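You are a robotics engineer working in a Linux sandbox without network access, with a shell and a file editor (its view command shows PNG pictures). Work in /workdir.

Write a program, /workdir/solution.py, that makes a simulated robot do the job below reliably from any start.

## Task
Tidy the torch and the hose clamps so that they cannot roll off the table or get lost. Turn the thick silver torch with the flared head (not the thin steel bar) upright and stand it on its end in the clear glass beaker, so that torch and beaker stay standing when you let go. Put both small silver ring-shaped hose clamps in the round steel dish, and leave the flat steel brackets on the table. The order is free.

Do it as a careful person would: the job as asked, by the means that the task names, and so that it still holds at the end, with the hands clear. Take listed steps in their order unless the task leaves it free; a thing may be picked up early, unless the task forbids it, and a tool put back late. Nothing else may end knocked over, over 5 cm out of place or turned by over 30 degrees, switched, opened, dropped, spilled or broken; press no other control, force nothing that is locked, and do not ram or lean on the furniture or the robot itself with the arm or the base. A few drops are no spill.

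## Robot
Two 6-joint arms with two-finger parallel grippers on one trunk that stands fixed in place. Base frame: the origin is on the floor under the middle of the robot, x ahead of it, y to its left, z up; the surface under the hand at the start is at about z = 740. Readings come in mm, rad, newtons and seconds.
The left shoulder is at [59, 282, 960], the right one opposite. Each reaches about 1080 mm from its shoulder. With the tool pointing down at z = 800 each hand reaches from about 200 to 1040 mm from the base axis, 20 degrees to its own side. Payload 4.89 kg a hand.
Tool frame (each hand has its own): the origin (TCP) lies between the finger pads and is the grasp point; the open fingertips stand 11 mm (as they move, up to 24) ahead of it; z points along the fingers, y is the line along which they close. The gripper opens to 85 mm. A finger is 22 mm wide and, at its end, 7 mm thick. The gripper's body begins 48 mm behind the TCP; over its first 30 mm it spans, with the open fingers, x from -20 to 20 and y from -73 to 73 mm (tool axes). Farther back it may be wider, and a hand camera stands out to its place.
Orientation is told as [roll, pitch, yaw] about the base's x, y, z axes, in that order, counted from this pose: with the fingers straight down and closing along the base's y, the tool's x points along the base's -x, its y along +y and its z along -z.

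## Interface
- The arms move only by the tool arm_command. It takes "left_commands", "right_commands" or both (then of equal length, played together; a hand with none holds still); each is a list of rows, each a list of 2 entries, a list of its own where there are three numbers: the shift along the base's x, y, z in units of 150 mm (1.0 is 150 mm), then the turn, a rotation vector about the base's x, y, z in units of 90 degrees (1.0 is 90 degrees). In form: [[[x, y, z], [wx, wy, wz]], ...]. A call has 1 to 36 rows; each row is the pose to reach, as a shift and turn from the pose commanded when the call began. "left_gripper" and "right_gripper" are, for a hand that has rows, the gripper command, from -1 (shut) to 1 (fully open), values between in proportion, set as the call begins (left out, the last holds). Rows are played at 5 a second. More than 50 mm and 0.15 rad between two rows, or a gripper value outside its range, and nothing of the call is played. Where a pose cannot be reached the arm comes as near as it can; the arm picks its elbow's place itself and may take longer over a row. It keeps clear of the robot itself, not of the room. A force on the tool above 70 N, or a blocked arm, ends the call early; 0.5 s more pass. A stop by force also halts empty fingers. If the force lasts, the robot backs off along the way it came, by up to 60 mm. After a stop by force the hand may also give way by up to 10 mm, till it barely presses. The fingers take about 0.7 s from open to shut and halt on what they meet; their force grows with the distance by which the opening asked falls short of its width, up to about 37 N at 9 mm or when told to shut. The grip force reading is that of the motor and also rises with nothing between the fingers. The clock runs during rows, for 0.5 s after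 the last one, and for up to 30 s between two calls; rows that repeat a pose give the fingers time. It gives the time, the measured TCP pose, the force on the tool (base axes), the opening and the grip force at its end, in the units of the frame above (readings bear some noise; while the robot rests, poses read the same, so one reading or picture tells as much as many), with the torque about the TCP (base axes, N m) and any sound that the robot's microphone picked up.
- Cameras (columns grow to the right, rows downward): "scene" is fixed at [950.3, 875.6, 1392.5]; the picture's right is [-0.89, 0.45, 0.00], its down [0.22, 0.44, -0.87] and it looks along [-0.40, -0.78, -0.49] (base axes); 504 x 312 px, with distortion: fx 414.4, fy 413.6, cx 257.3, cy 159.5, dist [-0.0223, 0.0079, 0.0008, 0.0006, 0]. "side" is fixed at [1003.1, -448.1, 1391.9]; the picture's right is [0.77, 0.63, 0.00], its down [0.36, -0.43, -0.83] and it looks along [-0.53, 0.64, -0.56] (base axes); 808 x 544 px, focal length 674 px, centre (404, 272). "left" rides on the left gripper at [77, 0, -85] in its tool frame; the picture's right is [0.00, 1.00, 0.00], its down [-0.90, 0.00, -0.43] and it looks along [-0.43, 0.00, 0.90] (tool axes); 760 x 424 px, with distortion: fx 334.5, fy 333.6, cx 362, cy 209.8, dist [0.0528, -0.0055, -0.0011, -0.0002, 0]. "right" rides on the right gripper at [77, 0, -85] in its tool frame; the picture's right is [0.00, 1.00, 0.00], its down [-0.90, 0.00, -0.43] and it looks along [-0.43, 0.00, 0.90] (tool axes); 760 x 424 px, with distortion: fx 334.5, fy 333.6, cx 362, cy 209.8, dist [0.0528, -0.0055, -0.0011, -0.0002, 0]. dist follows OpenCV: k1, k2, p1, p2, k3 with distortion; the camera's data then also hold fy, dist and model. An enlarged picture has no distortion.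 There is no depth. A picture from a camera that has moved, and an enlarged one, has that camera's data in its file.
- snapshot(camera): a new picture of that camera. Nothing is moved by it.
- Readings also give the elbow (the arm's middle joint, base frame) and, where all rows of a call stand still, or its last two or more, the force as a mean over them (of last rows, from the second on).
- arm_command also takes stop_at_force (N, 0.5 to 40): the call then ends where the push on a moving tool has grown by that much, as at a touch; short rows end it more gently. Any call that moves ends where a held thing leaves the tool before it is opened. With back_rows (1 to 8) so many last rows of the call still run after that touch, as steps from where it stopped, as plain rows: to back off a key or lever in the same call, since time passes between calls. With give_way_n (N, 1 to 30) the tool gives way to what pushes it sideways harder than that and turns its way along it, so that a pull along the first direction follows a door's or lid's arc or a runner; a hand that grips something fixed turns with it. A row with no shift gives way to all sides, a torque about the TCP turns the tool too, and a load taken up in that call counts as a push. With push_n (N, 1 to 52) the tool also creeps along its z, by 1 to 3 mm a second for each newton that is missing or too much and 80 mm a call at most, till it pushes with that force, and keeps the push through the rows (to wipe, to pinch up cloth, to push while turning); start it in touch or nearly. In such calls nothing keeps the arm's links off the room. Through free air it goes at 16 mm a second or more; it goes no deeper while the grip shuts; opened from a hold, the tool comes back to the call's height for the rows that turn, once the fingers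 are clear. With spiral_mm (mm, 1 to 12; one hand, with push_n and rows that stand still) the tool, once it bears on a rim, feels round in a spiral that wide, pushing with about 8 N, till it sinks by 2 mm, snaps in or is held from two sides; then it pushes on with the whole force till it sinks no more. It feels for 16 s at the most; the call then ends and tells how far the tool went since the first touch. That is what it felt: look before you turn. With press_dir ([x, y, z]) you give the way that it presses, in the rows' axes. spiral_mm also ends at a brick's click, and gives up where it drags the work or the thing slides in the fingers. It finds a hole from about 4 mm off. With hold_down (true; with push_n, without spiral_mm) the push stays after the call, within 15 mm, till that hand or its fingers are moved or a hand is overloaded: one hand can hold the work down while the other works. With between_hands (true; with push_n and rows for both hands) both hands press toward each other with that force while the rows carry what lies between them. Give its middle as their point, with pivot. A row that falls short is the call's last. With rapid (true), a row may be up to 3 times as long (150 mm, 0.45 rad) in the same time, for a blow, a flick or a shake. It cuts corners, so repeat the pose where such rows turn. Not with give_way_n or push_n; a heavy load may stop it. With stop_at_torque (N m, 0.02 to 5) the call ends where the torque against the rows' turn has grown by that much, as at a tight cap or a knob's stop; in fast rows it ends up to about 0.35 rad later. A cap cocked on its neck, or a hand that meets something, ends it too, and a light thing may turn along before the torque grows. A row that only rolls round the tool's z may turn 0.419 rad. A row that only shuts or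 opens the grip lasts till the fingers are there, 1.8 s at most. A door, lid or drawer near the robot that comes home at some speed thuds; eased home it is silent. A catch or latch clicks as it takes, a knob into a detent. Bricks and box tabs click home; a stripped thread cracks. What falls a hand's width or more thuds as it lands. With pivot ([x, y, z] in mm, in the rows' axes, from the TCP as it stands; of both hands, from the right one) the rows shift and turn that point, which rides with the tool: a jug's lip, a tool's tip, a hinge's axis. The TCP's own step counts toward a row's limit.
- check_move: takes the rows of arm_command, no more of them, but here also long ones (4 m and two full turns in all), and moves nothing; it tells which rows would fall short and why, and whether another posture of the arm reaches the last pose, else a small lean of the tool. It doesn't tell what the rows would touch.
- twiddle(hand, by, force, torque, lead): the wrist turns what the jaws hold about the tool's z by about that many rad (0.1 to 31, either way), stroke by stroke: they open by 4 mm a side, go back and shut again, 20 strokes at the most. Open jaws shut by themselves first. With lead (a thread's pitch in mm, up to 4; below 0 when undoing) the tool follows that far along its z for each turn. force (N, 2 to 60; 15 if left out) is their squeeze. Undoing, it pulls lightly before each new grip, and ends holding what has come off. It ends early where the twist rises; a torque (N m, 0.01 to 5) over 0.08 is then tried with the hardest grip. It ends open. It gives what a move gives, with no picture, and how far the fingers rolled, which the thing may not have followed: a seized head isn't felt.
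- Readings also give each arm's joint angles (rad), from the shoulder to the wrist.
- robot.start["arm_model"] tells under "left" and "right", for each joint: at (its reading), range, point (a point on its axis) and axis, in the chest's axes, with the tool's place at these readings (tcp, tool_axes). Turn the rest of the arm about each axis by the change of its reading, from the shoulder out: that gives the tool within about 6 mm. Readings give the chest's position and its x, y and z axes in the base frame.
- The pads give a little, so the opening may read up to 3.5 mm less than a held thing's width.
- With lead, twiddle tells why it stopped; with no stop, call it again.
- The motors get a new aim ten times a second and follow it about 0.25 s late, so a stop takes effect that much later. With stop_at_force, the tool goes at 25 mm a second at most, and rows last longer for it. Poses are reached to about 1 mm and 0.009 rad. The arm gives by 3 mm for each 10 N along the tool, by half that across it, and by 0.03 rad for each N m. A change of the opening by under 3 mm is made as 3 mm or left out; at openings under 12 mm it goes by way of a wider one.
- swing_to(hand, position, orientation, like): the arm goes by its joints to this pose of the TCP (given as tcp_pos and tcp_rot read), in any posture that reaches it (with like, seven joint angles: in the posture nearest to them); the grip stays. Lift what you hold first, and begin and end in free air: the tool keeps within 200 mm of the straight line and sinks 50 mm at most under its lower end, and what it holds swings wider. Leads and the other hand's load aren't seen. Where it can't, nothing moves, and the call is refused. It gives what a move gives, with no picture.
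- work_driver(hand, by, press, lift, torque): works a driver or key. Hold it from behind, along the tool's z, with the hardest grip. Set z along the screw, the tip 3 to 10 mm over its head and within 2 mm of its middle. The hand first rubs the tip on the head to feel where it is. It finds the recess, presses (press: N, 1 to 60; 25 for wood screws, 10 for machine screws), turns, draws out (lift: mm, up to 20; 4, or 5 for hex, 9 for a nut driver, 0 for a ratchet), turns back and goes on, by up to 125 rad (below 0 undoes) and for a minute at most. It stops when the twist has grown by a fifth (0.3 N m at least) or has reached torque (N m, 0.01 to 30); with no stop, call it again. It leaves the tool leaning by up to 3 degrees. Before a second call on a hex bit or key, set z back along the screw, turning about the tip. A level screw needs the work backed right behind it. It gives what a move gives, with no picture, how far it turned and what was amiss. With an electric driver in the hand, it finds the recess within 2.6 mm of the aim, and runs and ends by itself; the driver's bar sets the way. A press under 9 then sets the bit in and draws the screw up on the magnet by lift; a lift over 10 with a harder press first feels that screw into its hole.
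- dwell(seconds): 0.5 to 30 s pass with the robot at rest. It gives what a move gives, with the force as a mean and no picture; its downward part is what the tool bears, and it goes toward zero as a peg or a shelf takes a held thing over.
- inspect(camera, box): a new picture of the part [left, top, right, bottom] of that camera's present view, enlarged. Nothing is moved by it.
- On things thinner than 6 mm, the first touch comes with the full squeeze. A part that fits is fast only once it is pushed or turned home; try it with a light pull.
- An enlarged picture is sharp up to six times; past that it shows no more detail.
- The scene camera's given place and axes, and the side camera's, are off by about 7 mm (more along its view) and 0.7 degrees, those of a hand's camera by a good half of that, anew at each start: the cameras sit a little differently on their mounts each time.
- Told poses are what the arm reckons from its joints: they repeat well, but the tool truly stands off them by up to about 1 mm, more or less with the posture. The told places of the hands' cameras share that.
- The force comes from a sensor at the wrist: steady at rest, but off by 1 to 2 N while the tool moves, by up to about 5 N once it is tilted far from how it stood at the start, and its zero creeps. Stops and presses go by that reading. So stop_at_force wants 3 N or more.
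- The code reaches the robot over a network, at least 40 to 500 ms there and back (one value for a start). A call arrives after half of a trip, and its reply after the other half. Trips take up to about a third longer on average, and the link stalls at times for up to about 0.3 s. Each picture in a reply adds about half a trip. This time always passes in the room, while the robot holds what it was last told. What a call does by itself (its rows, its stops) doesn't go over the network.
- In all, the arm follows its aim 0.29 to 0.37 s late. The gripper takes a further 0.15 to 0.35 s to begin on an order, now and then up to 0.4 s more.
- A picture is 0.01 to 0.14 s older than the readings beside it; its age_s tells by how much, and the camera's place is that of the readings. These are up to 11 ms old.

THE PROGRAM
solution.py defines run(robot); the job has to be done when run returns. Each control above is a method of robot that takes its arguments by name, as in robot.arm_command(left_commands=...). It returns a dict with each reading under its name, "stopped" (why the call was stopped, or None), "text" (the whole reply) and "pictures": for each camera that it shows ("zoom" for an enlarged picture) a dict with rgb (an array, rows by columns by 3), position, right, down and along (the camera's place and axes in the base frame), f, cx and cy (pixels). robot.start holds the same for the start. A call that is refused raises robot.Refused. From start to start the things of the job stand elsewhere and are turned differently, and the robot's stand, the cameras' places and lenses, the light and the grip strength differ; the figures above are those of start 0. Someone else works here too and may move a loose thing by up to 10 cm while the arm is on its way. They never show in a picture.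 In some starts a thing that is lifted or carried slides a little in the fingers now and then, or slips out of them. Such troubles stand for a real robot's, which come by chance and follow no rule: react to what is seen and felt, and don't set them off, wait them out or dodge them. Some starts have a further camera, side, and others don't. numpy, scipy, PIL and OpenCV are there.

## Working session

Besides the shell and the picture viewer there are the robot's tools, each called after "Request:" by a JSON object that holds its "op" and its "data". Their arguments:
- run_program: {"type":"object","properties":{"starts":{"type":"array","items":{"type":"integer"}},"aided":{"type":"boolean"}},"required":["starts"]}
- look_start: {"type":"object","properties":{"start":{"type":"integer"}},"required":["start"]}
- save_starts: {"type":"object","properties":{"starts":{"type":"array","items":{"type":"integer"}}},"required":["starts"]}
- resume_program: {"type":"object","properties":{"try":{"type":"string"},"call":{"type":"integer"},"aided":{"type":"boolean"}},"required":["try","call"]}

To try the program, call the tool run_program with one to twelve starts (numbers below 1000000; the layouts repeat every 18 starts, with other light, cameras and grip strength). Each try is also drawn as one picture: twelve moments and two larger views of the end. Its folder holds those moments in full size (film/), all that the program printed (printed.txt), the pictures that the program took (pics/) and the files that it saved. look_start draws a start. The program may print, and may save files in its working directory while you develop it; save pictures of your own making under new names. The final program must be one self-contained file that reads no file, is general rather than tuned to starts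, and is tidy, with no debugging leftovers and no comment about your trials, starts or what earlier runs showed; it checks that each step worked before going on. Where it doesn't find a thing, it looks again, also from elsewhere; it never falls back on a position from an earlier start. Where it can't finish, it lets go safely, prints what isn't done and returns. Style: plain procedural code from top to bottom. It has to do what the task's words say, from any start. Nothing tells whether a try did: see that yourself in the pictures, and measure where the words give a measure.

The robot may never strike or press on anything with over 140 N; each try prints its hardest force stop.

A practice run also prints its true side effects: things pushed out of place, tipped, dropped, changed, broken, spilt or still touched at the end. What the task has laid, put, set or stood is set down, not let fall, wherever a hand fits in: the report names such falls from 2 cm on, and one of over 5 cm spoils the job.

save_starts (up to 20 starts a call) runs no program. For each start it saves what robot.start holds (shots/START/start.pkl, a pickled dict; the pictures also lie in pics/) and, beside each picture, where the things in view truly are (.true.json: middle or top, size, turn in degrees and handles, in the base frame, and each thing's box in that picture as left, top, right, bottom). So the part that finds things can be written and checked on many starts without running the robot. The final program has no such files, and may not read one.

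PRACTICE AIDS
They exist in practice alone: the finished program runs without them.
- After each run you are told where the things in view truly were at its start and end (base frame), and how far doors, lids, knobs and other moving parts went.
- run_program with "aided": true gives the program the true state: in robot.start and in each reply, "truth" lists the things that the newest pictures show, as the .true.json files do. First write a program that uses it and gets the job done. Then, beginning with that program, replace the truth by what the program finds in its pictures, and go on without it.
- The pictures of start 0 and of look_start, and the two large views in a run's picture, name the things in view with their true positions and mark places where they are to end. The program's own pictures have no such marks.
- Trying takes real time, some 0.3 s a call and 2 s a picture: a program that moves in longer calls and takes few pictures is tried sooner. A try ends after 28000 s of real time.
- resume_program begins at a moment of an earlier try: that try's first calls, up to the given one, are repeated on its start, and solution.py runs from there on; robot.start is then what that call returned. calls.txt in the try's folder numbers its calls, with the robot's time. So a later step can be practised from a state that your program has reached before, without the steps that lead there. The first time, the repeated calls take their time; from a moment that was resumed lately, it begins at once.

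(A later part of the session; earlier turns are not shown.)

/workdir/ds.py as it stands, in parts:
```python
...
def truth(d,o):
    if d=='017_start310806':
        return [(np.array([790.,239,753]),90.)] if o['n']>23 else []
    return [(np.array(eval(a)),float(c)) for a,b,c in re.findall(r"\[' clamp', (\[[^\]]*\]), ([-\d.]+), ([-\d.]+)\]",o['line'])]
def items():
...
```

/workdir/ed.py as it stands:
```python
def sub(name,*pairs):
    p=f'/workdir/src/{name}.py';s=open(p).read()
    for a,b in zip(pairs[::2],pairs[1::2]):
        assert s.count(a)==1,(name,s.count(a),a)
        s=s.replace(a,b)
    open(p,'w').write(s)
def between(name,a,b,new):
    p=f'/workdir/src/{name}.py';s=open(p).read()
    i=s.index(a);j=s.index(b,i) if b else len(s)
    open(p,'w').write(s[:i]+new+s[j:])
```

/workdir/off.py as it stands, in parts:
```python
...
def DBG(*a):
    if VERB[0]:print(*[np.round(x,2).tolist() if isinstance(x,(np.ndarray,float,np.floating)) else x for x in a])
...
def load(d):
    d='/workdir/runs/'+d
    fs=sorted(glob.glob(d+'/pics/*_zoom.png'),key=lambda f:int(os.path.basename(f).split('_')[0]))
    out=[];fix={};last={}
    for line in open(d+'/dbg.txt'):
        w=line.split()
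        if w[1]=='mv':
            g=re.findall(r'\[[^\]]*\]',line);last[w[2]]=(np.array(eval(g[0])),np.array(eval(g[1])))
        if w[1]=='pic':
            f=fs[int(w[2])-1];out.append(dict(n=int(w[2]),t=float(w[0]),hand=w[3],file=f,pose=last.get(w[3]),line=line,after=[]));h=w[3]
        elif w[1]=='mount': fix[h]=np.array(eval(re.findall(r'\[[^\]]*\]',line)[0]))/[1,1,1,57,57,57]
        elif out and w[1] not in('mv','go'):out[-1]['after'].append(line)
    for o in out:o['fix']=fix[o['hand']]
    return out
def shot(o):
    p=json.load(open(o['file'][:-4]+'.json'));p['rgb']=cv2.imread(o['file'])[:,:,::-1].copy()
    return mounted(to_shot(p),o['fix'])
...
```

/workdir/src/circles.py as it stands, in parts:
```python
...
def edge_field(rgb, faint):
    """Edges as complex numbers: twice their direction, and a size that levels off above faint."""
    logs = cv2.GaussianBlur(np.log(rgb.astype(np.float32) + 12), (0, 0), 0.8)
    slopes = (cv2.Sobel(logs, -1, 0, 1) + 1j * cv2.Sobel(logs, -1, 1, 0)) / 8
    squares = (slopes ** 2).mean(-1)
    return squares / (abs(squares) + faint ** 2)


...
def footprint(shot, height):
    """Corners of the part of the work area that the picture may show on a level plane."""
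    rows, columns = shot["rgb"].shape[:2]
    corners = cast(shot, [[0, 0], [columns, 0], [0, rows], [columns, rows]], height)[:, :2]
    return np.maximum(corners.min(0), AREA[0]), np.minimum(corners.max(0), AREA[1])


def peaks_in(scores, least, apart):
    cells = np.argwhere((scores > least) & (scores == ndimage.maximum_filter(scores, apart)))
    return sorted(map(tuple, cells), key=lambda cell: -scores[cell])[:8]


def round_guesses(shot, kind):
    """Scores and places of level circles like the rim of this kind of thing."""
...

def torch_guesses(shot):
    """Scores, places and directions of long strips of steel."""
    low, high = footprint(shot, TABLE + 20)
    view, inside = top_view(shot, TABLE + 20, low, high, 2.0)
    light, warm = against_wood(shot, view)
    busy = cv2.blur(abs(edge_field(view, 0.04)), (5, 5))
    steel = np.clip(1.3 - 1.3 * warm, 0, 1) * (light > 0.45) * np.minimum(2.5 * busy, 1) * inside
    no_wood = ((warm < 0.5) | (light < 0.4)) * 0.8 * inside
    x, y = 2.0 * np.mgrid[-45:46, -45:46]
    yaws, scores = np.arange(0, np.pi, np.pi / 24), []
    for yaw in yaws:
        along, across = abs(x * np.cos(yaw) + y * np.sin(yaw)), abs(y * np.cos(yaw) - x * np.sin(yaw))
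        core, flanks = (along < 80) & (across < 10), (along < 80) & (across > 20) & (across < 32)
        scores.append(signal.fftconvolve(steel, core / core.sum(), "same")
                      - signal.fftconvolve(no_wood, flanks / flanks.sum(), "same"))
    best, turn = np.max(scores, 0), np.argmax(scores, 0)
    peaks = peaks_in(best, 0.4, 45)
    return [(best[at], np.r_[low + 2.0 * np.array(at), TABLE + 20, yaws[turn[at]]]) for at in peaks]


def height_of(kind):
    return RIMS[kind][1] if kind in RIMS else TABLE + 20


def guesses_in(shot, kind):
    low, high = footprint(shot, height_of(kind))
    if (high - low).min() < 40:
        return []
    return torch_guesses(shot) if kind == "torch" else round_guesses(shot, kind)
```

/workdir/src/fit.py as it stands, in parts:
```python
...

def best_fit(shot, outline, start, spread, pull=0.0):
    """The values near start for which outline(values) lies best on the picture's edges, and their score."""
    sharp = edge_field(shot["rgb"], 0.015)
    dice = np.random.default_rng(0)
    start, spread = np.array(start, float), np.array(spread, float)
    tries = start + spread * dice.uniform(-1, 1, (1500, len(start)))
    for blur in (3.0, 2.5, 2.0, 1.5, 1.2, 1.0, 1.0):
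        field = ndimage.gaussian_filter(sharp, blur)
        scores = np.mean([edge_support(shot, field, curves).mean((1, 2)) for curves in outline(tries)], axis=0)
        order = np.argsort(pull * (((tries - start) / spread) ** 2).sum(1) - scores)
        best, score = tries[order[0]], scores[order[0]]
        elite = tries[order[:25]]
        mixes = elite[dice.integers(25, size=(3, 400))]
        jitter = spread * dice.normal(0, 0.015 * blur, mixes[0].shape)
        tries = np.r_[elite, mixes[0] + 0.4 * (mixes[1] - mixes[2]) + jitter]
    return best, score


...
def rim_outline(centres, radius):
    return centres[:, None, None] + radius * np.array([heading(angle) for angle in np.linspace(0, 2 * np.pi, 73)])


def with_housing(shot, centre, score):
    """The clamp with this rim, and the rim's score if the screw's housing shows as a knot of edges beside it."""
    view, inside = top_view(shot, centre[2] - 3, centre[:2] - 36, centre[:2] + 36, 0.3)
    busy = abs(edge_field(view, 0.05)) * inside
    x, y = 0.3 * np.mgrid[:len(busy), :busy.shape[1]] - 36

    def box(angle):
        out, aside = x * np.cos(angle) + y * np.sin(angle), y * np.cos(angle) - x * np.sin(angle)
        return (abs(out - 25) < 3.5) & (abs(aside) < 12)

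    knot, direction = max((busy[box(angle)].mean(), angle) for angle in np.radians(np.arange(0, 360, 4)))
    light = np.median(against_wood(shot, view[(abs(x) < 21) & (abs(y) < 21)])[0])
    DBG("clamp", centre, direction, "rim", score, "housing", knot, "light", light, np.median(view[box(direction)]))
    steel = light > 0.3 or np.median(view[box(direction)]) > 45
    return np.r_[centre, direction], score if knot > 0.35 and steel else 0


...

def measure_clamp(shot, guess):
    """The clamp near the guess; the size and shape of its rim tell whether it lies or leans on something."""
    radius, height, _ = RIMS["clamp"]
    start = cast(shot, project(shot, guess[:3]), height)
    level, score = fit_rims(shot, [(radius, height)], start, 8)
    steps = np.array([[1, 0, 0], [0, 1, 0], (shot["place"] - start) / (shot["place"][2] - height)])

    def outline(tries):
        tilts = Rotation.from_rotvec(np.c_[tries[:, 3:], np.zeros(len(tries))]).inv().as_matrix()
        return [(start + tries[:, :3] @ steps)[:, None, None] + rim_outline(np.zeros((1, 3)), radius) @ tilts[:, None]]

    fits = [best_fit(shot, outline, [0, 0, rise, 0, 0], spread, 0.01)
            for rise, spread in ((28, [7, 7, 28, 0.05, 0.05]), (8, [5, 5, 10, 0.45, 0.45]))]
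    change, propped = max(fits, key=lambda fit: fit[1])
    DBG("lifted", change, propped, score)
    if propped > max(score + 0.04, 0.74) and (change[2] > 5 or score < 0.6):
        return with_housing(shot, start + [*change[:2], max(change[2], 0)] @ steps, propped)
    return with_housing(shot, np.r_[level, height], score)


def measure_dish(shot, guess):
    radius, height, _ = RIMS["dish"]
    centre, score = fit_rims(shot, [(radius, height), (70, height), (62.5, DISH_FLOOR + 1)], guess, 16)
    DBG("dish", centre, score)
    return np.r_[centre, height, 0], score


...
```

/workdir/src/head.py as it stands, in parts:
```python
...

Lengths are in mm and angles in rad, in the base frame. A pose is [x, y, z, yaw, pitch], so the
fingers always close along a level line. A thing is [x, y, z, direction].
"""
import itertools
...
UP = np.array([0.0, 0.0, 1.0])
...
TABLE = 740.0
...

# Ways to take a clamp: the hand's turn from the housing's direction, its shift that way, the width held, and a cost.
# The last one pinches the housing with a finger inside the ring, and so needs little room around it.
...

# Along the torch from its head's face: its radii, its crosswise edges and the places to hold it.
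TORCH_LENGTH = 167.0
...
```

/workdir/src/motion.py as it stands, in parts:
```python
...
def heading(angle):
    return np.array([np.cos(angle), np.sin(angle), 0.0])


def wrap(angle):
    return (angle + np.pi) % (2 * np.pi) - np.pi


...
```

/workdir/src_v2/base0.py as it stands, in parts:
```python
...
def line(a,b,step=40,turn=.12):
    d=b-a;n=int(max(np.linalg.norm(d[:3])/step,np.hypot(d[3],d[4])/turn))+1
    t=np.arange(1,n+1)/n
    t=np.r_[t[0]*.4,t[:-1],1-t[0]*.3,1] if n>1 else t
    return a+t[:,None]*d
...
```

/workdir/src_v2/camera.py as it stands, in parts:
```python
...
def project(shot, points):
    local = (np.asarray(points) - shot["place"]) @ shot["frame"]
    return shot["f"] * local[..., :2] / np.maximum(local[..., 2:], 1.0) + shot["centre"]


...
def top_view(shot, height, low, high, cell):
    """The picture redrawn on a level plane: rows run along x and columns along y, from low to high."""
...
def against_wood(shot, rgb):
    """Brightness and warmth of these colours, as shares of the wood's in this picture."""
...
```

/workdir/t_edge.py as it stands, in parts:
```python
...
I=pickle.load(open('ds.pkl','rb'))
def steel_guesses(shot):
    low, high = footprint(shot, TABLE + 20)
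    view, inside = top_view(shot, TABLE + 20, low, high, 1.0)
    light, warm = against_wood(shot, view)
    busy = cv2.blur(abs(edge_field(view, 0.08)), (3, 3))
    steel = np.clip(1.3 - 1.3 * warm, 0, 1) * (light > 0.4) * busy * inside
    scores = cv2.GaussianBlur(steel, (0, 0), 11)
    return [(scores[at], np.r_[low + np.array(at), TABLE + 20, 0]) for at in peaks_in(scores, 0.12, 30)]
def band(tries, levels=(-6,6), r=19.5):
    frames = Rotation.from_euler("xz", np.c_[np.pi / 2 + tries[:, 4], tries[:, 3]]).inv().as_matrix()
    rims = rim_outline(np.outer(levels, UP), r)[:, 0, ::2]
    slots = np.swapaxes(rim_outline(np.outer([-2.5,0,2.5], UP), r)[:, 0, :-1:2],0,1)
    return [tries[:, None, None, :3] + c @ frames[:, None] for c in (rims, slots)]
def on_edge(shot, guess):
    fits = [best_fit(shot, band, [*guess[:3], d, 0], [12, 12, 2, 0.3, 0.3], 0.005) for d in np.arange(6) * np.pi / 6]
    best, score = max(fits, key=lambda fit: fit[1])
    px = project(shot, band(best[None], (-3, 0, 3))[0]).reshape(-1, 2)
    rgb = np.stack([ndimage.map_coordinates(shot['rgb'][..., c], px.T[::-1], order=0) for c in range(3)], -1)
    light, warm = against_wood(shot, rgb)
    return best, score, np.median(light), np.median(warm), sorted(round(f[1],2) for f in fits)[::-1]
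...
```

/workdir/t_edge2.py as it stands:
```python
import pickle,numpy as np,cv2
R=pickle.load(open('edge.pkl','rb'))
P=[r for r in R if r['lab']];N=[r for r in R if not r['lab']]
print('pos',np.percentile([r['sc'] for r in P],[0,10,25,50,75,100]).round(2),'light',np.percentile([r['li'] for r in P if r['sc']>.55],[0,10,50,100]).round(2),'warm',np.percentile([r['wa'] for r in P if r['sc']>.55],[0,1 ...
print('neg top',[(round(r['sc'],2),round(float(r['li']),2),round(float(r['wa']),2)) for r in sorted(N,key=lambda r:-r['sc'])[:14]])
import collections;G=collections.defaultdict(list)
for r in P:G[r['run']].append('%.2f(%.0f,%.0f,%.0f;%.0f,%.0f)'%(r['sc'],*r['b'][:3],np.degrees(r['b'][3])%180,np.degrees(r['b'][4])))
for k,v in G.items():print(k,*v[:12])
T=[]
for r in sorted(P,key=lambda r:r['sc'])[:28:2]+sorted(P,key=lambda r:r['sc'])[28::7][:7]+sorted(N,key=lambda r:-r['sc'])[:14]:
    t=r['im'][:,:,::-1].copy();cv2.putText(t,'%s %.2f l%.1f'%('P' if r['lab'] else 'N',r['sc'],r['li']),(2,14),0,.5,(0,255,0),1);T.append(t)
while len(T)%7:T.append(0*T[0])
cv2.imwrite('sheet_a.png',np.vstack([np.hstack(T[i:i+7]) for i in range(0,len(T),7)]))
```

View /workdir/sheet_a.png

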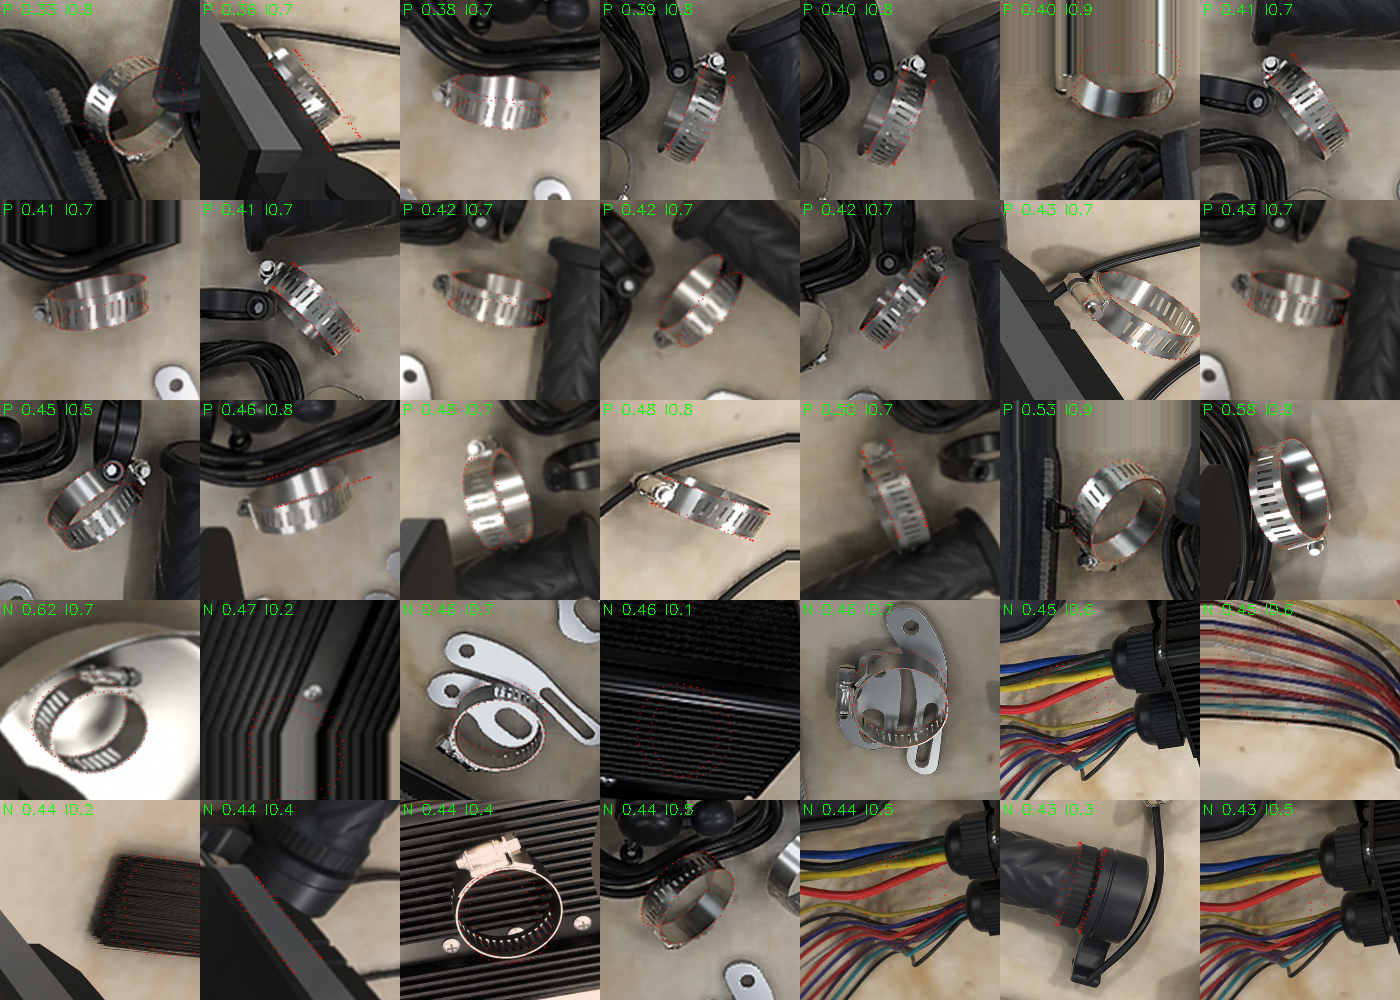

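```bash
cd /workdir && python - <<'E'
from ed import *
sub('fit','def best_fit(shot, outline, start, spread, pull=0.0):','def best_fit(shot, outline, start, spread, pull=0.0, blend=np.mean):',
 'scores = np.mean([edge_support','scores = blend([edge_support')
s=open('t_edge.py').read()
s=s.replace("[12, 12, 2, 0.3, 0.3], 0.005)","[12, 12, 2, 0.3, 0.3], 0.005, np.min)")
open('t_edge.py','w').write(s)
E
OMP_NUM_THREADS=1 timeout 570 python t_edge.py; python t_edge2.py | sed 's/np.float64//g'
```

```text
269 74
1.0030281487955386
pos [0.23 0.29 0.35 0.41 0.46 0.62] light [0.58 0.61 0.73 0.78] warm [0.18 0.2  0.26 0.31 0.32]
neg top [((0.5), 0.69, 0.68), ((0.41), 0.68, 0.22), ((0.4), 0.31, -0.14), ((0.39), 0.17, 0.4), ((0.39), 0.21, 0.57), ((0.39), 0.53, 0.79), ((0.37), 0.24, -0.27), ((0.37), 0.69, 0.0), ((0.37), 0.17, 0.07), ((0.36), 0.75, 0.66), ((0.36), 0.3, 0.0), ((0.35), 0.27, 0.46), ((0.35), 0.39, 0.13), ((0.35), 0.34, 0.19)]
015_start4 0.39(853,174,760;103,-3) 0.44(852,173,760;101,0) 0.47(853,174,759;103,-1) 0.35(843,181,762;106,-9) 0.41(852,171,760;98,1) 0.49(853,173,760;102,-1) 0.54(851,173,760;102,-0) 0.55(853,174,763;101,1) 0.52(853,173,762;102,0) 0.44(852,171,762;100,0) 0.50(852,172,760;101,-0) 0.33(848,160,760;92,-12)
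016_start12 0.42(832,230,760;140,0) 0.34(834,230,761;142,-5) 0.29(838,230,758;143,-11) 0.24(830,224,762;145,21) 0.34(811,231,761;178,5) 0.44(833,228,762;139,0) 0.35(832,230,763;141,-0) 0.50(832,230,761;141,0) 0.39(832,229,760;141,0) 0.44(832,228,761;141,0) 0.54(833,229,762;140,-1) 0.49(832,230,761;141,0)
016_start16 0.36(826,418,759;79,16) 0.46(827,411,762;77,11) 0.38(827,412,762;78,14) 0.44(831,417,760;75,6) 0.35(833,432,760;61,6) 0.45(831,413,762;74,-1) 0.38(829,416,761;78,2) 0.34(830,419,760;75,8) 0.48(831,419,760;76,6) 0.53(830,416,762;75,7) 0.53(830,417,759;73,4) 0.37(831,417,761;72,7)
016_start9 0.27(742,83,761;164,-14) 0.36(749,84,762;160,19) 0.51(750,83,762;158,-21) 0.34(751,81,759;161,-18) 0.44(749,84,761;160,20) 0.29(750,82,762;4,-27) 0.29(753,76,758;144,-12) 0.30(750,83,760;155,-21) 0.23(761,82,761;171,-21)
017_start310806 0.33(790,241,759;98,1) 0.36(787,237,762;103,11) 0.44(789,235,760;103,7) 0.50(790,242,760;99,-1) 0.30(793,238,760;98,-8) 0.37(790,243,759;100,1) 0.46(790,243,759;100,0) 0.44(790,241,759;98,1) 0.36(789,235,761;105,8) 0.41(790,242,760;99,-1) 0.35(789,243,759;97,-0) 0.62(789,242,759;99,-0)
```

View /workdir/sheet_a.png

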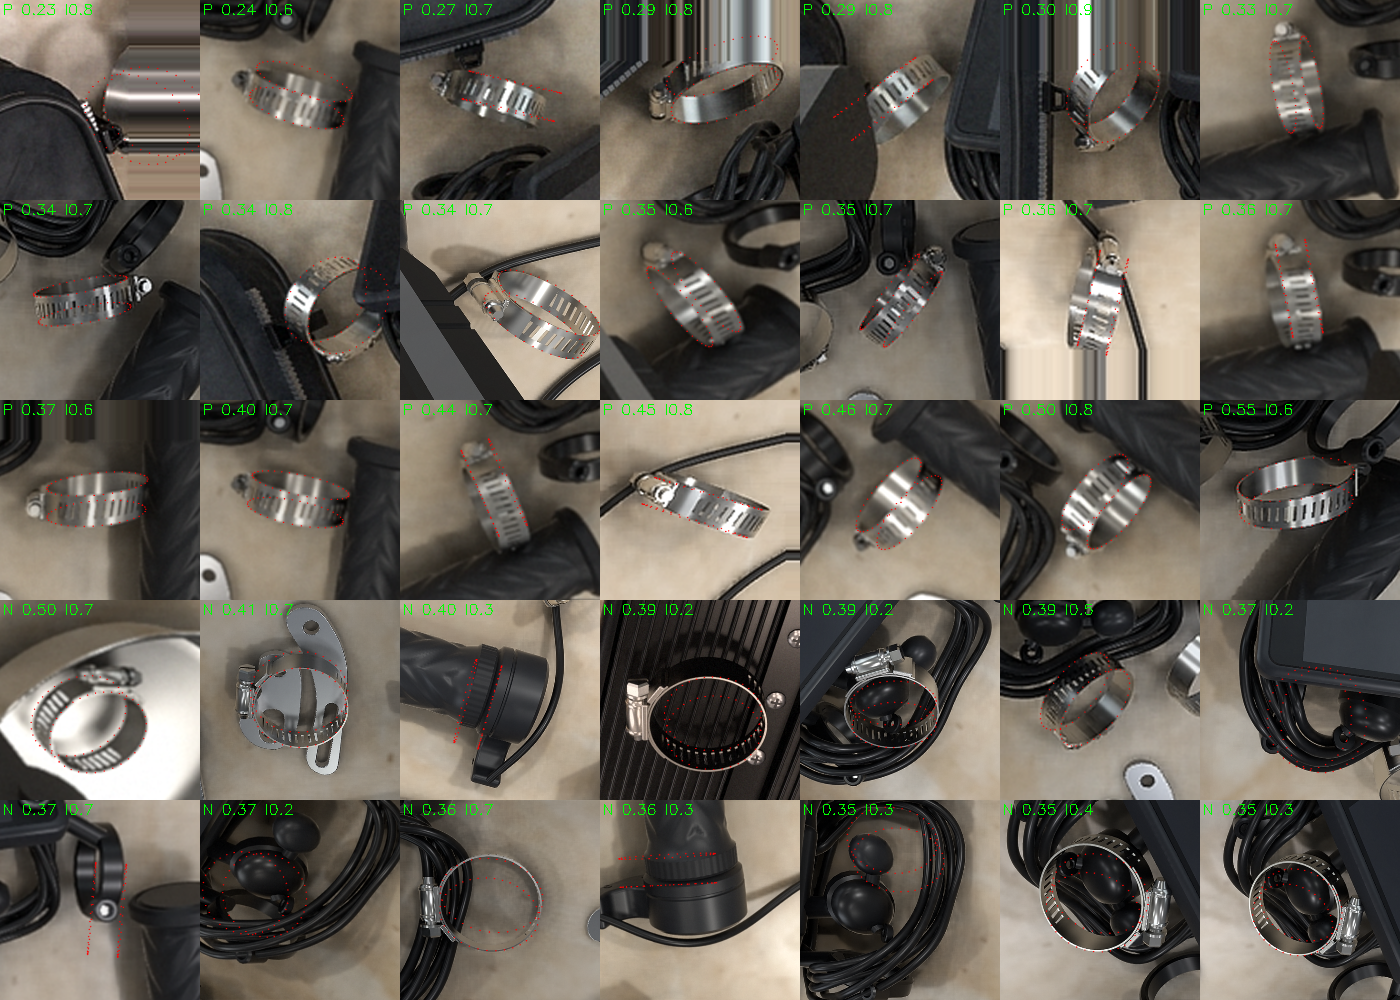

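```bash
cd /workdir && cp -r src src_v3a && python - <<'E'
from ed import *
sub('head','''A pose is [x, y, z, yaw, pitch], so the
fingers always close along a level line. A thing is [x, y, z, direction].''','''A pose is [x, y, z, yaw, pitch], so the
fingers always close along a level line. A thing is [x, y, z, direction]; a clamp on the table is given
by the middle of its top, and also by how tall it is as it rests.''')
between('head','# Ways to take a clamp','# Along the torch','''# Ways to take a clamp: the hand's turn from its direction, the shift that way, the width held, and a cost.
# A lying clamp is held across its ring or, where room is short, by its housing; one on edge by the top of its band.
LYING, ON_EDGE = 14.0, 39.0         # how tall it is
CLAMP_WAYS = {LYING: [(0, 0, 41, 0), (0.48, 0, 41, 2), (np.pi / 2, 23.5, 13, 10), (-0.48, 0, 41, 2),
                      (np.pi / 2, 4, 46, 9), (0.25, 0, 41, 1), (-0.25, 0, 41, 1)],
              ON_EDGE: [(0, 0, 11, 0), (0, 7, 11, 2), (0, -7, 11, 2)]}

''')
sub('circles','def height_of(kind):','''def steel_guesses(shot):
    """Scores and places of small patches of steel with many edges."""
    low, high = footprint(shot, TABLE + 20)
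    view, inside = top_view(shot, TABLE + 20, low, high, 1.0)
    scores = cv2.GaussianBlur(steel_in(shot, view) * abs(edge_field(view, 0.08)) * inside, (0, 0), 11)
    return [(scores[at], np.r_[low + at, TABLE + 20, 0]) for at in peaks_in(scores, 0.12, 30)]


def height_of(kind):''',
'def torch_guesses(shot):','''def steel_in(shot, rgb):
    """How much these colours look like steel: neither dark nor as warm as the wood."""
    light, warm = against_wood(shot, rgb)
    return np.clip(1.3 - 1.3 * warm, 0, 1) * (light > 0.45)


def torch_guesses(shot):''',
'steel = np.clip(1.3 - 1.3 * warm, 0, 1) * (light > 0.45) * np.minimum(2.5 * busy, 1) * inside','steel = steel_in(shot, view) * np.minimum(2.5 * busy, 1) * inside',
'''    return torch_guesses(shot) if kind == "torch" else round_guesses(shot, kind)''',
'''    if kind == "clamp on edge":
        return steel_guesses(shot)
    return torch_guesses(shot) if kind == "torch" else round_guesses(shot, kind)''')
sub('fit','def measure_clamp(shot, guess):','def measure_lying_clamp(shot, guess):',
'def measure_dish(shot, guess):','''def band_outline(tries):
    """The two rims and the crosswise slots of clamps on edge, each given by its middle, direction and lean."""
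    frames = Rotation.from_euler("xz", np.c_[np.pi / 2 + tries[:, 4], tries[:, 3]]).inv().as_matrix()
    circles = rim_outline(np.outer([-6, 6, -2.5, 0, 2.5], UP), ON_EDGE / 2)[:, 0, ::2]
    return [tries[:, None, None, :3] + curves @ frames[:, None] for curves in (circles[:2], circles[2:].swapaxes(0, 1))]


def measure_clamp_on_edge(shot, guess):
    """The top of a clamp that stands on its band near the guess, and its score if that band is of steel."""
    start = np.r_[guess[:2], TABLE + 20]
    fits = [best_fit(shot, band_outline, [*start, guess[3] + turn, 0], [12, 12, 2, 0.3, 0.4], 0.005)
            for turn in np.radians(np.arange(-60, 91, 30))]
    best, score = max((best_fit(shot, band_outline, fit, [2, 2, 1, 0.05, 0.1], blend=np.min) for fit, _ in fits),
                      key=lambda fit: fit[1])
    pixels = project(shot, band_outline(best[None])[1]).astype(np.float32)[0]
    steel = steel_in(shot, cv2.remap(shot["rgb"], pixels, None, cv2.INTER_LINEAR)).mean()
    DBG("edge", best, score, steel)
    top = best[:3] + ON_EDGE / 2 * (np.cos(best[4]) * UP - np.sin(best[4]) * heading(best[3] + np.pi / 2))
    return np.r_[top, best[3]], score if steel > 0.3 else 0


def measure_clamp(shot, guess):
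    """The clamp near the guess, lying or on edge."""
    clamp, score = measure_lying_clamp(shot, guess)
    if score < 0.6:
        upright, fit = measure_clamp_on_edge(shot, guess)
        if fit + 0.18 > score:
            return np.r_[upright, ON_EDGE], fit + 0.18
    return np.r_[clamp, LYING], score


def measure_dish(shot, guess):''',
'''    DBG("clamp", centre, direction, "rim", score, "housing", knot, "light", light, np.median(view[box(direction)]))''',
'''    DBG("clamp", centre, direction, "rim", score, "housing", knot, "light", light, np.median(view[box(direction)]), np.percentile(against_wood(shot, view[box(direction)])[0], [50, 75, 90]))''')
E
cat > t_reg2.py <<'E'
import off
from off import *
import pickle
from multiprocessing import Pool
I=pickle.load(open('ds.pkl','rb'))
def one(o):
    L=[];off.DBG=lambda *a:L.append(a);s=shot(o)
    t,sc=measure_lying_clamp(s,np.r_[o['target'][:3],0])
    near=[(p,c) for p,c in o['truth'] if np.linalg.norm(p[:2]-t[:2])<18]
    if o['run'][:3]=='017' and min(np.linalg.norm(t[:2]-q) for q in([877,209],[907,143]))<6: near=[(t[:3],0)]
    a=L[1]
    return dict(run=o['run'],n=o['n'],near=near,t=t,rim=a[4],knot=a[6],light=a[8],med=a[9],pc=a[10])
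if __name__=='__main__':
    J=[o for o in I if o['kind']=='confirm' and float(o['after'][1].split(' rim ')[1].split()[0])>.5]
    print(len(J));R=Pool(2).map(one,J,4);pickle.dump(R,open('reg2.pkl','wb'))
    for name,f in(('TRUE',lambda r:r['near']),('FALSE',lambda r:not r['near'])):
        S=[r for r in R if f(r) and r['rim']>.55 and r['knot']>.35];print(name,len(S));seen=set()
        for r in sorted(S,key=lambda r:r['pc'][1]):
            k=(r['run'],*(r['t'][:2]/15).round())
            if k in seen or (name=='TRUE' and r['light']>.45 and r['pc'][1]>.6): continue
            seen.add(k);print('  ',r['run'][4:],r['n'],r['t'][:3].round(),'rim %.2f knot %.2f light %.2f med %.0f'%(r['rim'],r['knot'],r['light'],r['med']),r['pc'].round(2),r['near'][0][1] if r['near'] else '')
E
OMP_NUM_THREADS=1 timeout 570 python t_reg2.py
```

```text
298
TRUE 207
   start12 32 [980. 252. 754.] rim 0.83 knot 0.68 light 0.64 med 8 [0.06 0.1  0.13] 180.0
   start12 39 [969. 285. 754.] rim 0.65 knot 0.54 light 0.58 med 10 [0.09 0.15 0.26] 180.0
   start7 62 [956. 322. 811.] rim 0.96 knot 0.72 light 0.19 med 16 [0.12 0.18 0.25] 0.0
   start12 209 [849. 182. 763.] rim 0.75 knot 0.70 light 0.60 med 15 [0.13 0.2  0.36] 141.0
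   start9 28 [778.  96. 754.] rim 0.59 knot 0.74 light 0.68 med 23 [0.19 0.26 0.36] 0.0
   start13 80 [767. 260. 786.] rim 0.94 knot 0.81 light 0.21 med 21 [0.16 0.26 0.39] 19.0
   start13 47 [799. 300. 754.] rim 0.61 knot 0.76 light 0.84 med 20 [0.16 0.41 0.92] 162.0
   start0 30 [840.  93. 754.] rim 0.77 knot 0.63 light 0.83 med 42 [0.33 0.43 0.73] 0.0
   start7 27 [935. 272. 810.] rim 0.93 knot 0.85 light 0.39 med 51 [0.32 0.43 0.68] 0.0
   start13 201 [765. 263. 783.] rim 0.85 knot 0.75 light 0.24 med 36 [0.26 0.46 0.88] 19.0
   start7 79 [729. 187. 767.] rim 0.83 knot 0.73 light 0.57 med 30 [0.34 0.53 0.76] 150.0
   start7 80 [729. 188. 768.] rim 0.82 knot 0.73 light 0.57 med 34 [0.38 0.58 0.8 ] 150.0
   start0 51 [800.  57. 796.] rim 0.93 knot 0.55 light 0.32 med 94 [0.78 1.   1.21] 0.0
   start7 65 [955. 323. 811.] rim 0.96 knot 0.81 light 0.31 med 111 [0.59 1.09 1.22] 0.0
   start7 38 [829.  53. 793.] rim 0.97 knot 0.68 light 0.32 med 109 [1.09 1.37 1.74] 0.0
FALSE 15
   start13 192 [751. 252. 754.] rim 0.57 knot 0.78 light 0.16 med 20 [0.15 0.26 0.38] 
   start13 55 [758. 242. 754.] rim 0.60 knot 0.74 light 0.16 med 19 [0.15 0.26 0.45] 
   start13 79 [778. 253. 754.] rim 0.62 knot 0.79 light 0.19 med 24 [0.16 0.27 0.41] 
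   start310806 85 [758. 194. 754.] rim 0.55 knot 0.77 light 0.29 med 28 [0.21 0.32 0.45] 
   start13 181 [747. 239. 754.] rim 0.55 knot 0.81 light 0.13 med 24 [0.19 0.33 0.62] 
   start310806 552 [750. 269. 773.] rim 0.82 knot 0.43 light 0.22 med 42 [0.26 0.5  0.67] 
   start310806 477 [949. 397. 754.] rim 0.64 knot 0.51 light 1.06 med 83 [0.45 0.91 1.01] 
```

```bash
cd /workdir && cat > t_h2.py <<'E'
from off import *
import pickle
I={(o['run'],o['n']):o for o in pickle.load(open('ds.pkl','rb'))}
R=pickle.load(open('reg2.pkl','rb'))
J=[]
for r in R:
    if r['rim']<.55: continue
    o=I[r['run'],r['n']];want=None
    if r['near']:
        m=[(np.array(eval(a)),float(b),float(c)) for a,b,c in re.findall(r"\[' clamp', (\[[^\]]*\]), ([-\d.]+), ([-\d.]+)\]",o['line'])]
        m=[x for x in m if np.linalg.norm(x[0][:2]-r['t'][:2])<18]
        if not m: want=-96.
        elif m[0][2]<35: want=m[0][1]-6
        elif m[0][2]>135: want=m[0][1]+6
        else: continue
    J.append((o,r['t'][:3],want,'drop'))
for d in sorted(glob.glob('runs/0[01][0-27]_*/dbg.txt'))[::1]:
    d=d.split('/')[1]
    if not('007'<=d[:3]<='012' or d[:3]=='017') or d=='017_start310806': continue
    try: L=load(d)
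    except Exception as e: continue
    for o in L:
        ls=[l for l in o['after'] if l.split()[1]=='clamp' and ' rim ' in l]
        if not ls: continue
        c=np.array(eval(re.findall(r'\[[^\]]*\]',ls[0])[0]));w=ls[0].split(' rim ')
        if float(w[1].split()[0])<.6: continue
        J.append((dict(o,run=d),c,np.degrees(float(w[0].split()[-1])),'dish' if c[2]==766 else 'nat'))
A=np.radians(np.arange(0,360,4));x,y=0.3*np.mgrid[:240,:240]-36
B=np.array([(abs(x*np.cos(a)+y*np.sin(a)-25)<3.5)&(abs(y*np.cos(a)-x*np.sin(a))<12) for a in A]).reshape(len(A),-1).astype(np.float32);B/=B.sum(1,keepdims=True)
out=[]
for o,c,want,k in J:
    s=shot(o);view,inside=top_view(s,c[2]-3,c[:2]-36,c[:2]+36,.3);view=view[:240,:240];inside=inside[:240,:240]
    busy=abs(edge_field(view,.05))*inside;light,warm=against_wood(s,view);st=steel_in(s,view).astype(np.float32)
    D=lambda a,n:cv2.dilate(a.astype(np.float32),np.ones((n,n),np.uint8))
    V=dict(old=busy,l9=busy*D(light>.45,9),l15=busy*D(light>.45,15),l9b=busy*D(light>.6,9),s9=busy*D(st,9),s15=busy*D(st,15),lin=busy*np.minimum(D(light,9)/.8,1))
    res={}
    for n,v in V.items():
        p=B@v.ravel().astype(np.float32);i=p.argmax();res[n]=(p[i],None if want is None else abs(np.degrees(wrap(A[i]-np.radians(want)))))
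    out.append((k,o['run'],o['n'],c,res))
for n in V:
    print(n)
    for k in('drop','nat','dish'):
        T=np.array([r[4][n] for r in out if r[0]==k and r[4][n][1] is not None])
        print('   ',k,len(T),'err>12: %d  >25: %d'%((T[:,1]>12).sum(),(T[:,1]>25).sum()),'knot',np.percentile(T[:,0],[0,2,10,50]).round(2))
    print('    false',sorted(round(float(r[4][n][0]),2) for r in out if r[4][n][1] is None))
pickle.dump(out,open('h2.pkl','wb'))
E
OMP_NUM_THREADS=1 timeout 570 python t_h2.py
```

```text
old
    drop 207 err>12: 81  >25: 73 knot [0.42 0.5  0.56 0.68]
    nat 96 err>12: 0  >25: 0 knot [0.54 0.56 0.61 0.67]
    dish 67 err>12: 0  >25: 0 knot [0.5  0.52 0.58 0.62]
    false [0.42, 0.43, 0.45, 0.45, 0.46, 0.46, 0.47, 0.51, 0.74, 0.74, 0.77, 0.78, 0.79, 0.8, 0.81]
l9
    drop 207 err>12: 40  >25: 31 knot [0.4  0.47 0.54 0.65]
    nat 96 err>12: 2  >25: 2 knot [0.54 0.56 0.6  0.66]
    dish 67 err>12: 0  >25: 0 knot [0.5  0.52 0.58 0.61]
    false [0.3, 0.31, 0.36, 0.36, 0.36, 0.36, 0.37, 0.45, 0.51, 0.52, 0.58, 0.6, 0.63, 0.67, 0.71]
l15
    drop 207 err>12: 63  >25: 55 knot [0.42 0.48 0.56 0.66]
    nat 96 err>12: 1  >25: 1 knot [0.54 0.56 0.61 0.66]
    dish 67 err>12: 0  >25: 0 knot [0.5  0.52 0.58 0.62]
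    false [0.37, 0.37, 0.41, 0.41, 0.42, 0.42, 0.42, 0.5, 0.64, 0.66, 0.67, 0.68, 0.7, 0.73, 0.8]
l9b
    drop 207 err>12: 35  >25: 24 knot [0.3  0.37 0.53 0.64]
    nat 96 err>12: 4  >25: 4 knot [0.54 0.56 0.6  0.66]
    dish 67 err>12: 0  >25: 0 knot [0.5  0.52 0.56 0.6 ]
    false [0.25, 0.25, 0.25, 0.26, 0.31, 0.31, 0.31, 0.31, 0.31, 0.36, 0.56, 0.57, 0.62, 0.66, 0.69]
s9
    drop 207 err>12: 41  >25: 33 knot [0.25 0.36 0.5  0.63]
    nat 96 err>12: 5  >25: 5 knot [0.52 0.53 0.56 0.64]
    dish 67 err>12: 0  >25: 0 knot [0.36 0.4  0.52 0.61]
    false [0.11, 0.11, 0.14, 0.15, 0.15, 0.15, 0.15, 0.32, 0.43, 0.46, 0.46, 0.51, 0.62, 0.67, 0.71]
s15
    drop 207 err>12: 54  >25: 48 knot [0.35 0.42 0.54 0.65]
    nat 96 err>12: 2  >25: 2 knot [0.54 0.56 0.6  0.66]
    dish 67 err>12: 0  >25: 0 knot [0.41 0.45 0.55 0.62]
    false [0.15, 0.15, 0.18, 0.19, 0.19, 0.2, 0.2, 0.41, 0.58, 0.62, 0.62, 0.68, 0.7, 0.72, 0.79]
lin
    drop 207 err>12: 35  >25: 26 knot [0.38 0.44 0.54 0.65]
    nat 96 err>12: 2  >25: 2 knot [0.54 0.56 0.6  0.66]
    dish 67 err>12: 0  >25: 0 knot [0.5  0.52 0.57 0.6 ]
    false [0.31, 0.31, 0.36, 0.36, 0.36, 0.36, 0.36, 0.4, 0.5, 0.52, 0.59, 0.59, 0.63, 0.66, 0.7]
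```

```bash
cd /workdir && python - <<'E'
s=open('t_h2.py').read()
i=s.index("    V=dict(old");j=s.index("    res={}")
s=s[:i]+'''    F=edge_field(view,.05)*inside
    def inc(n): return np.clip(cv2.blur(abs(F),(n,n))-np.hypot(cv2.blur(F.real,(n,n)),cv2.blur(F.imag,(n,n))),0,1)
    lin=np.minimum(D(light,9)/.8,1);F2=abs(edge_field(view,.12))*inside
    V=dict(old=busy,i13=inc(13),i25=inc(25),i13l=inc(13)*lin,i25l=inc(25)*lin,mix=(inc(19)+.5*busy)*lin,mixs=(inc(19)+.5*busy)*np.sqrt(lin),sq=busy*np.sqrt(lin))
'''+s[j:]
open('t_h2.py','w').write(s)
E
OMP_NUM_THREADS=1 timeout 570 python t_h2.py
```

```text
old
    drop 207 err>12: 81  >25: 73 knot [0.42 0.5  0.56 0.68]
    nat 96 err>12: 0  >25: 0 knot [0.54 0.56 0.61 0.67]
    dish 67 err>12: 0  >25: 0 knot [0.5  0.52 0.58 0.62]
    false [0.42, 0.43, 0.45, 0.45, 0.46, 0.46, 0.47, 0.51, 0.74, 0.74, 0.77, 0.78, 0.79, 0.8, 0.81]
i13
    drop 207 err>12: 80  >25: 72 knot [0.12 0.19 0.25 0.34]
    nat 96 err>12: 19  >25: 16 knot [0.24 0.3  0.31 0.35]
    dish 67 err>12: 0  >25: 0 knot [0.28 0.28 0.29 0.32]
    false [0.11, 0.11, 0.12, 0.12, 0.12, 0.12, 0.13, 0.15, 0.16, 0.26, 0.28, 0.29, 0.33, 0.37, 0.37]
i25
    drop 207 err>12: 122  >25: 112 knot [0.15 0.21 0.26 0.36]
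    nat 96 err>12: 40  >25: 32 knot [0.24 0.31 0.33 0.37]
    dish 67 err>12: 5  >25: 0 knot [0.27 0.28 0.29 0.32]
    false [0.16, 0.16, 0.16, 0.17, 0.17, 0.17, 0.18, 0.19, 0.21, 0.33, 0.33, 0.34, 0.38, 0.44, 0.46]
i13l
    drop 207 err>12: 49  >25: 40 knot [0.07 0.17 0.24 0.33]
    nat 96 err>12: 19  >25: 16 knot [0.23 0.3  0.31 0.34]
    dish 67 err>12: 0  >25: 0 knot [0.28 0.28 0.29 0.31]
    false [0.06, 0.08, 0.08, 0.09, 0.09, 0.09, 0.09, 0.09, 0.11, 0.19, 0.23, 0.24, 0.33, 0.35, 0.37]
i25l
    drop 207 err>12: 83  >25: 73 knot [0.09 0.19 0.24 0.35]
    nat 96 err>12: 33  >25: 24 knot [0.24 0.31 0.33 0.37]
    dish 67 err>12: 0  >25: 0 knot [0.27 0.28 0.29 0.31]
    false [0.08, 0.1, 0.11, 0.12, 0.12, 0.12, 0.12, 0.12, 0.15, 0.24, 0.29, 0.3, 0.33, 0.39, 0.41]
mix
    drop 207 err>12: 41  >25: 33 knot [0.3  0.41 0.51 0.68]
    nat 96 err>12: 20  >25: 16 knot [0.52 0.6  0.63 0.69]
    dish 67 err>12: 0  >25: 0 knot [0.54 0.54 0.58 0.62]
    false [0.25, 0.25, 0.28, 0.28, 0.29, 0.29, 0.29, 0.29, 0.34, 0.42, 0.56, 0.57, 0.65, 0.7, 0.74]
mixs
    drop 207 err>12: 45  >25: 37 knot [0.34 0.41 0.52 0.68]
    nat 96 err>12: 20  >25: 16 knot [0.53 0.6  0.63 0.69]
    dish 67 err>12: 0  >25: 0 knot [0.54 0.54 0.59 0.62]
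    false [0.29, 0.29, 0.32, 0.32, 0.32, 0.32, 0.33, 0.35, 0.39, 0.48, 0.58, 0.59, 0.65, 0.71, 0.75]
sq
    drop 207 err>12: 46  >25: 36 knot [0.42 0.47 0.55 0.65]
    nat 96 err>12: 2  >25: 2 knot [0.54 0.56 0.6  0.66]
    dish 67 err>12: 0  >25: 0 knot [0.5  0.52 0.58 0.61]
    false [0.36, 0.36, 0.4, 0.4, 0.4, 0.4, 0.41, 0.45, 0.61, 0.61, 0.62, 0.62, 0.66, 0.67, 0.71]
```

```bash
cd /workdir && python - <<'E'
s=open('t_h2.py').read()
i=s.index("    F=edge_field(view,.05)");j=s.index("    out.append((k,")
s=s[:i]+'''    p=B@busy.ravel().astype(np.float32);m=lambda v:B@v.ravel().astype(np.float32)
    b45,b6,ml,ms=m(light>.45),m(light>.6),m(light),m(st)
    V=dict(old=p,a=p*np.minimum(b45/.3,1),b=p*np.minimum(b45/.45,1),c=p*np.minimum(b6/.2,1),d=p*np.minimum(b6/.3,1),e=p*np.minimum(ml/.5,1),f=p*np.minimum(ml/.6,1),g=p*np.minimum(ms/.15,1),h=p*np.minimum(ms/.25,1),
      i=p*np.minimum(ms/.15,1)*np.minimum(ml/.55,1))
    res={}
    for n,v in V.items():
        i=v.argmax();res[n]=(v[i],None if want is None else abs(np.degrees(wrap(A[i]-np.radians(want)))))
'''+s[j:]
open('t_h2.py','w').write(s)
E
OMP_NUM_THREADS=1 timeout 570 python t_h2.py
```

```text
old
    drop 207 err>12: 81  >25: 73 knot [0.42 0.5  0.56 0.68]
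    nat 96 err>12: 0  >25: 0 knot [0.54 0.56 0.61 0.67]
    dish 67 err>12: 0  >25: 0 knot [0.5  0.52 0.58 0.62]
    false [0.42, 0.43, 0.45, 0.45, 0.46, 0.46, 0.47, 0.51, 0.74, 0.74, 0.77, 0.78, 0.79, 0.8, 0.81]
a
    drop 207 err>12: 61  >25: 50 knot [0.42 0.49 0.56 0.67]
    nat 96 err>12: 2  >25: 2 knot [0.54 0.56 0.61 0.67]
    dish 67 err>12: 0  >25: 0 knot [0.5  0.52 0.58 0.62]
    false [0.42, 0.43, 0.45, 0.45, 0.46, 0.46, 0.47, 0.51, 0.54, 0.59, 0.64, 0.65, 0.65, 0.69, 0.71]
b
    drop 207 err>12: 40  >25: 32 knot [0.42 0.49 0.55 0.66]
    nat 96 err>12: 2  >25: 2 knot [0.54 0.56 0.61 0.67]
    dish 67 err>12: 0  >25: 0 knot [0.5  0.52 0.58 0.62]
    false [0.28, 0.29, 0.4, 0.4, 0.41, 0.41, 0.41, 0.46, 0.48, 0.51, 0.64, 0.65, 0.65, 0.68, 0.71]
c
    drop 207 err>12: 68  >25: 57 knot [0.42 0.49 0.56 0.67]
    nat 96 err>12: 2  >25: 2 knot [0.54 0.56 0.61 0.67]
    dish 67 err>12: 0  >25: 0 knot [0.5  0.52 0.58 0.62]
    false [0.33, 0.33, 0.38, 0.44, 0.45, 0.45, 0.46, 0.46, 0.47, 0.51, 0.64, 0.65, 0.65, 0.71, 0.72]
d
    drop 207 err>12: 55  >25: 44 knot [0.42 0.49 0.55 0.66]
    nat 96 err>12: 2  >25: 2 knot [0.54 0.56 0.61 0.67]
    dish 67 err>12: 0  >25: 0 knot [0.5  0.52 0.58 0.62]
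    false [0.27, 0.27, 0.3, 0.3, 0.31, 0.31, 0.32, 0.33, 0.39, 0.51, 0.64, 0.65, 0.65, 0.68, 0.71]
e
    drop 207 err>12: 39  >25: 30 knot [0.42 0.46 0.55 0.66]
    nat 96 err>12: 2  >25: 2 knot [0.54 0.56 0.61 0.66]
    dish 67 err>12: 0  >25: 0 knot [0.5  0.52 0.58 0.62]
    false [0.29, 0.3, 0.34, 0.35, 0.35, 0.35, 0.35, 0.37, 0.41, 0.51, 0.64, 0.65, 0.65, 0.68, 0.71]
f
    drop 207 err>12: 37  >25: 28 knot [0.37 0.42 0.53 0.65]
    nat 96 err>12: 2  >25: 2 knot [0.54 0.56 0.61 0.66]
    dish 67 err>12: 0  >25: 0 knot [0.5  0.52 0.58 0.62]
    false [0.25, 0.25, 0.29, 0.29, 0.29, 0.29, 0.29, 0.31, 0.34, 0.46, 0.54, 0.56, 0.64, 0.68, 0.71]
g
    drop 207 err>12: 62  >25: 51 knot [0.42 0.49 0.56 0.67]
    nat 96 err>12: 2  >25: 0 knot [0.54 0.56 0.61 0.67]
    dish 67 err>12: 0  >25: 0 knot [0.5  0.52 0.58 0.62]
    false [0.23, 0.24, 0.34, 0.35, 0.35, 0.36, 0.36, 0.49, 0.51, 0.56, 0.65, 0.65, 0.69, 0.72, 0.81]
h
    drop 207 err>12: 49  >25: 36 knot [0.3  0.42 0.55 0.66]
    nat 96 err>12: 2  >25: 2 knot [0.54 0.56 0.61 0.67]
    dish 67 err>12: 0  >25: 0 knot [0.5  0.52 0.58 0.62]
    false [0.14, 0.14, 0.21, 0.21, 0.21, 0.22, 0.22, 0.3, 0.34, 0.48, 0.64, 0.65, 0.65, 0.68, 0.71]
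i
    drop 207 err>12: 39  >25: 28 knot [0.35 0.42 0.54 0.66]
    nat 96 err>12: 2  >25: 2 knot [0.54 0.56 0.61 0.66]
    dish 67 err>12: 0  >25: 0 knot [0.5  0.52 0.58 0.62]
    false [0.15, 0.16, 0.23, 0.23, 0.23, 0.24, 0.25, 0.33, 0.37, 0.5, 0.59, 0.61, 0.64, 0.68, 0.71]
```

```bash
cd /workdir && python - <<'E'
import pickle
for k,run,n,c,res in pickle.load(open('h2.pkl','rb')):
    if k=='nat' and res['f'][1]>12: print(run,n,c,res['f'])
    if res['f'][1] is None: print('false',run,n,c.round(),round(float(res['f'][0]),2))
E
```

```text
false 016_start13 54 [758. 242. 754.] 0.56
false 016_start13 55 [758. 242. 754.] 0.54
false 016_start13 79 [778. 253. 754.] 0.68
false 016_start13 181 [747. 239. 754.] 0.71
false 016_start13 186 [784. 249. 820.] 0.64
false 016_start13 192 [751. 252. 754.] 0.31
false 017_start310806 85 [758. 194. 754.] 0.34
false 017_start310806 111 [750. 268. 772.] 0.29
false 017_start310806 187 [750. 268. 772.] 0.29
false 017_start310806 263 [750. 268. 772.] 0.29
false 017_start310806 339 [750. 268. 773.] 0.29
false 017_start310806 416 [750. 268. 772.] 0.29
false 017_start310806 477 [949. 397. 754.] 0.46
false 017_start310806 552 [750. 269. 773.] 0.25
false 017_start310806 555 [750. 269. 771.] 0.25
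011_start216022 42 [855.77 202.28 754.  ] (np.float32(0.67653), np.float64(48.02702493342693))
011_start216022 43 [855.53 202.22 754.  ] (np.float32(0.6530096), np.float64(48.037729499342674))
```

```bash
cd /workdir && python - <<'E'
from off import *
T=[]
for d,n,c in(('011_start216022',42,[855.77,202.28,754]),('011_start216022',43,[855.5,202.2,754]),('017_start310806',477,[949,397,754])):
    o=[o for o in load(d) if o['n']==n][0];s=shot(o);c=np.array(c)
    print(o['after'][:2])
    T.append(np.clip(top_view(s,751,c[:2]-45,c[:2]+45,.25)[0],0,255).astype(np.uint8)[:360,:360,::-1])
cv2.imwrite('sheet_a.png',np.hstack(T))
E
```

```text
['206.8 clamp [855.77, 202.28, 754.0] 3.56 rim 0.92 housing 0.7300000190734863 light 0.91\n', '206.8 clamp grip left [855.77, 202.28, 768.91, 0.42, 0.0] True 9.44\n']
['211.7 clamp [855.53, 202.22, 754.0] 3.49 rim 0.86 housing 0.7900000214576721 light 0.82\n', '221.6 spot [522.7, 161.78, 778.91, 1.31, 0.0]\n']
['678.4 lifted [-0.65, -2.05, 2.68, -0.2, -0.19] 0.41 0.64\n', '678.4 clamp [948.82, 396.8, 754.0] 0.0 rim 0.64 housing 0.5099999904632568 light 1.06 82.58999633789062\n']
```

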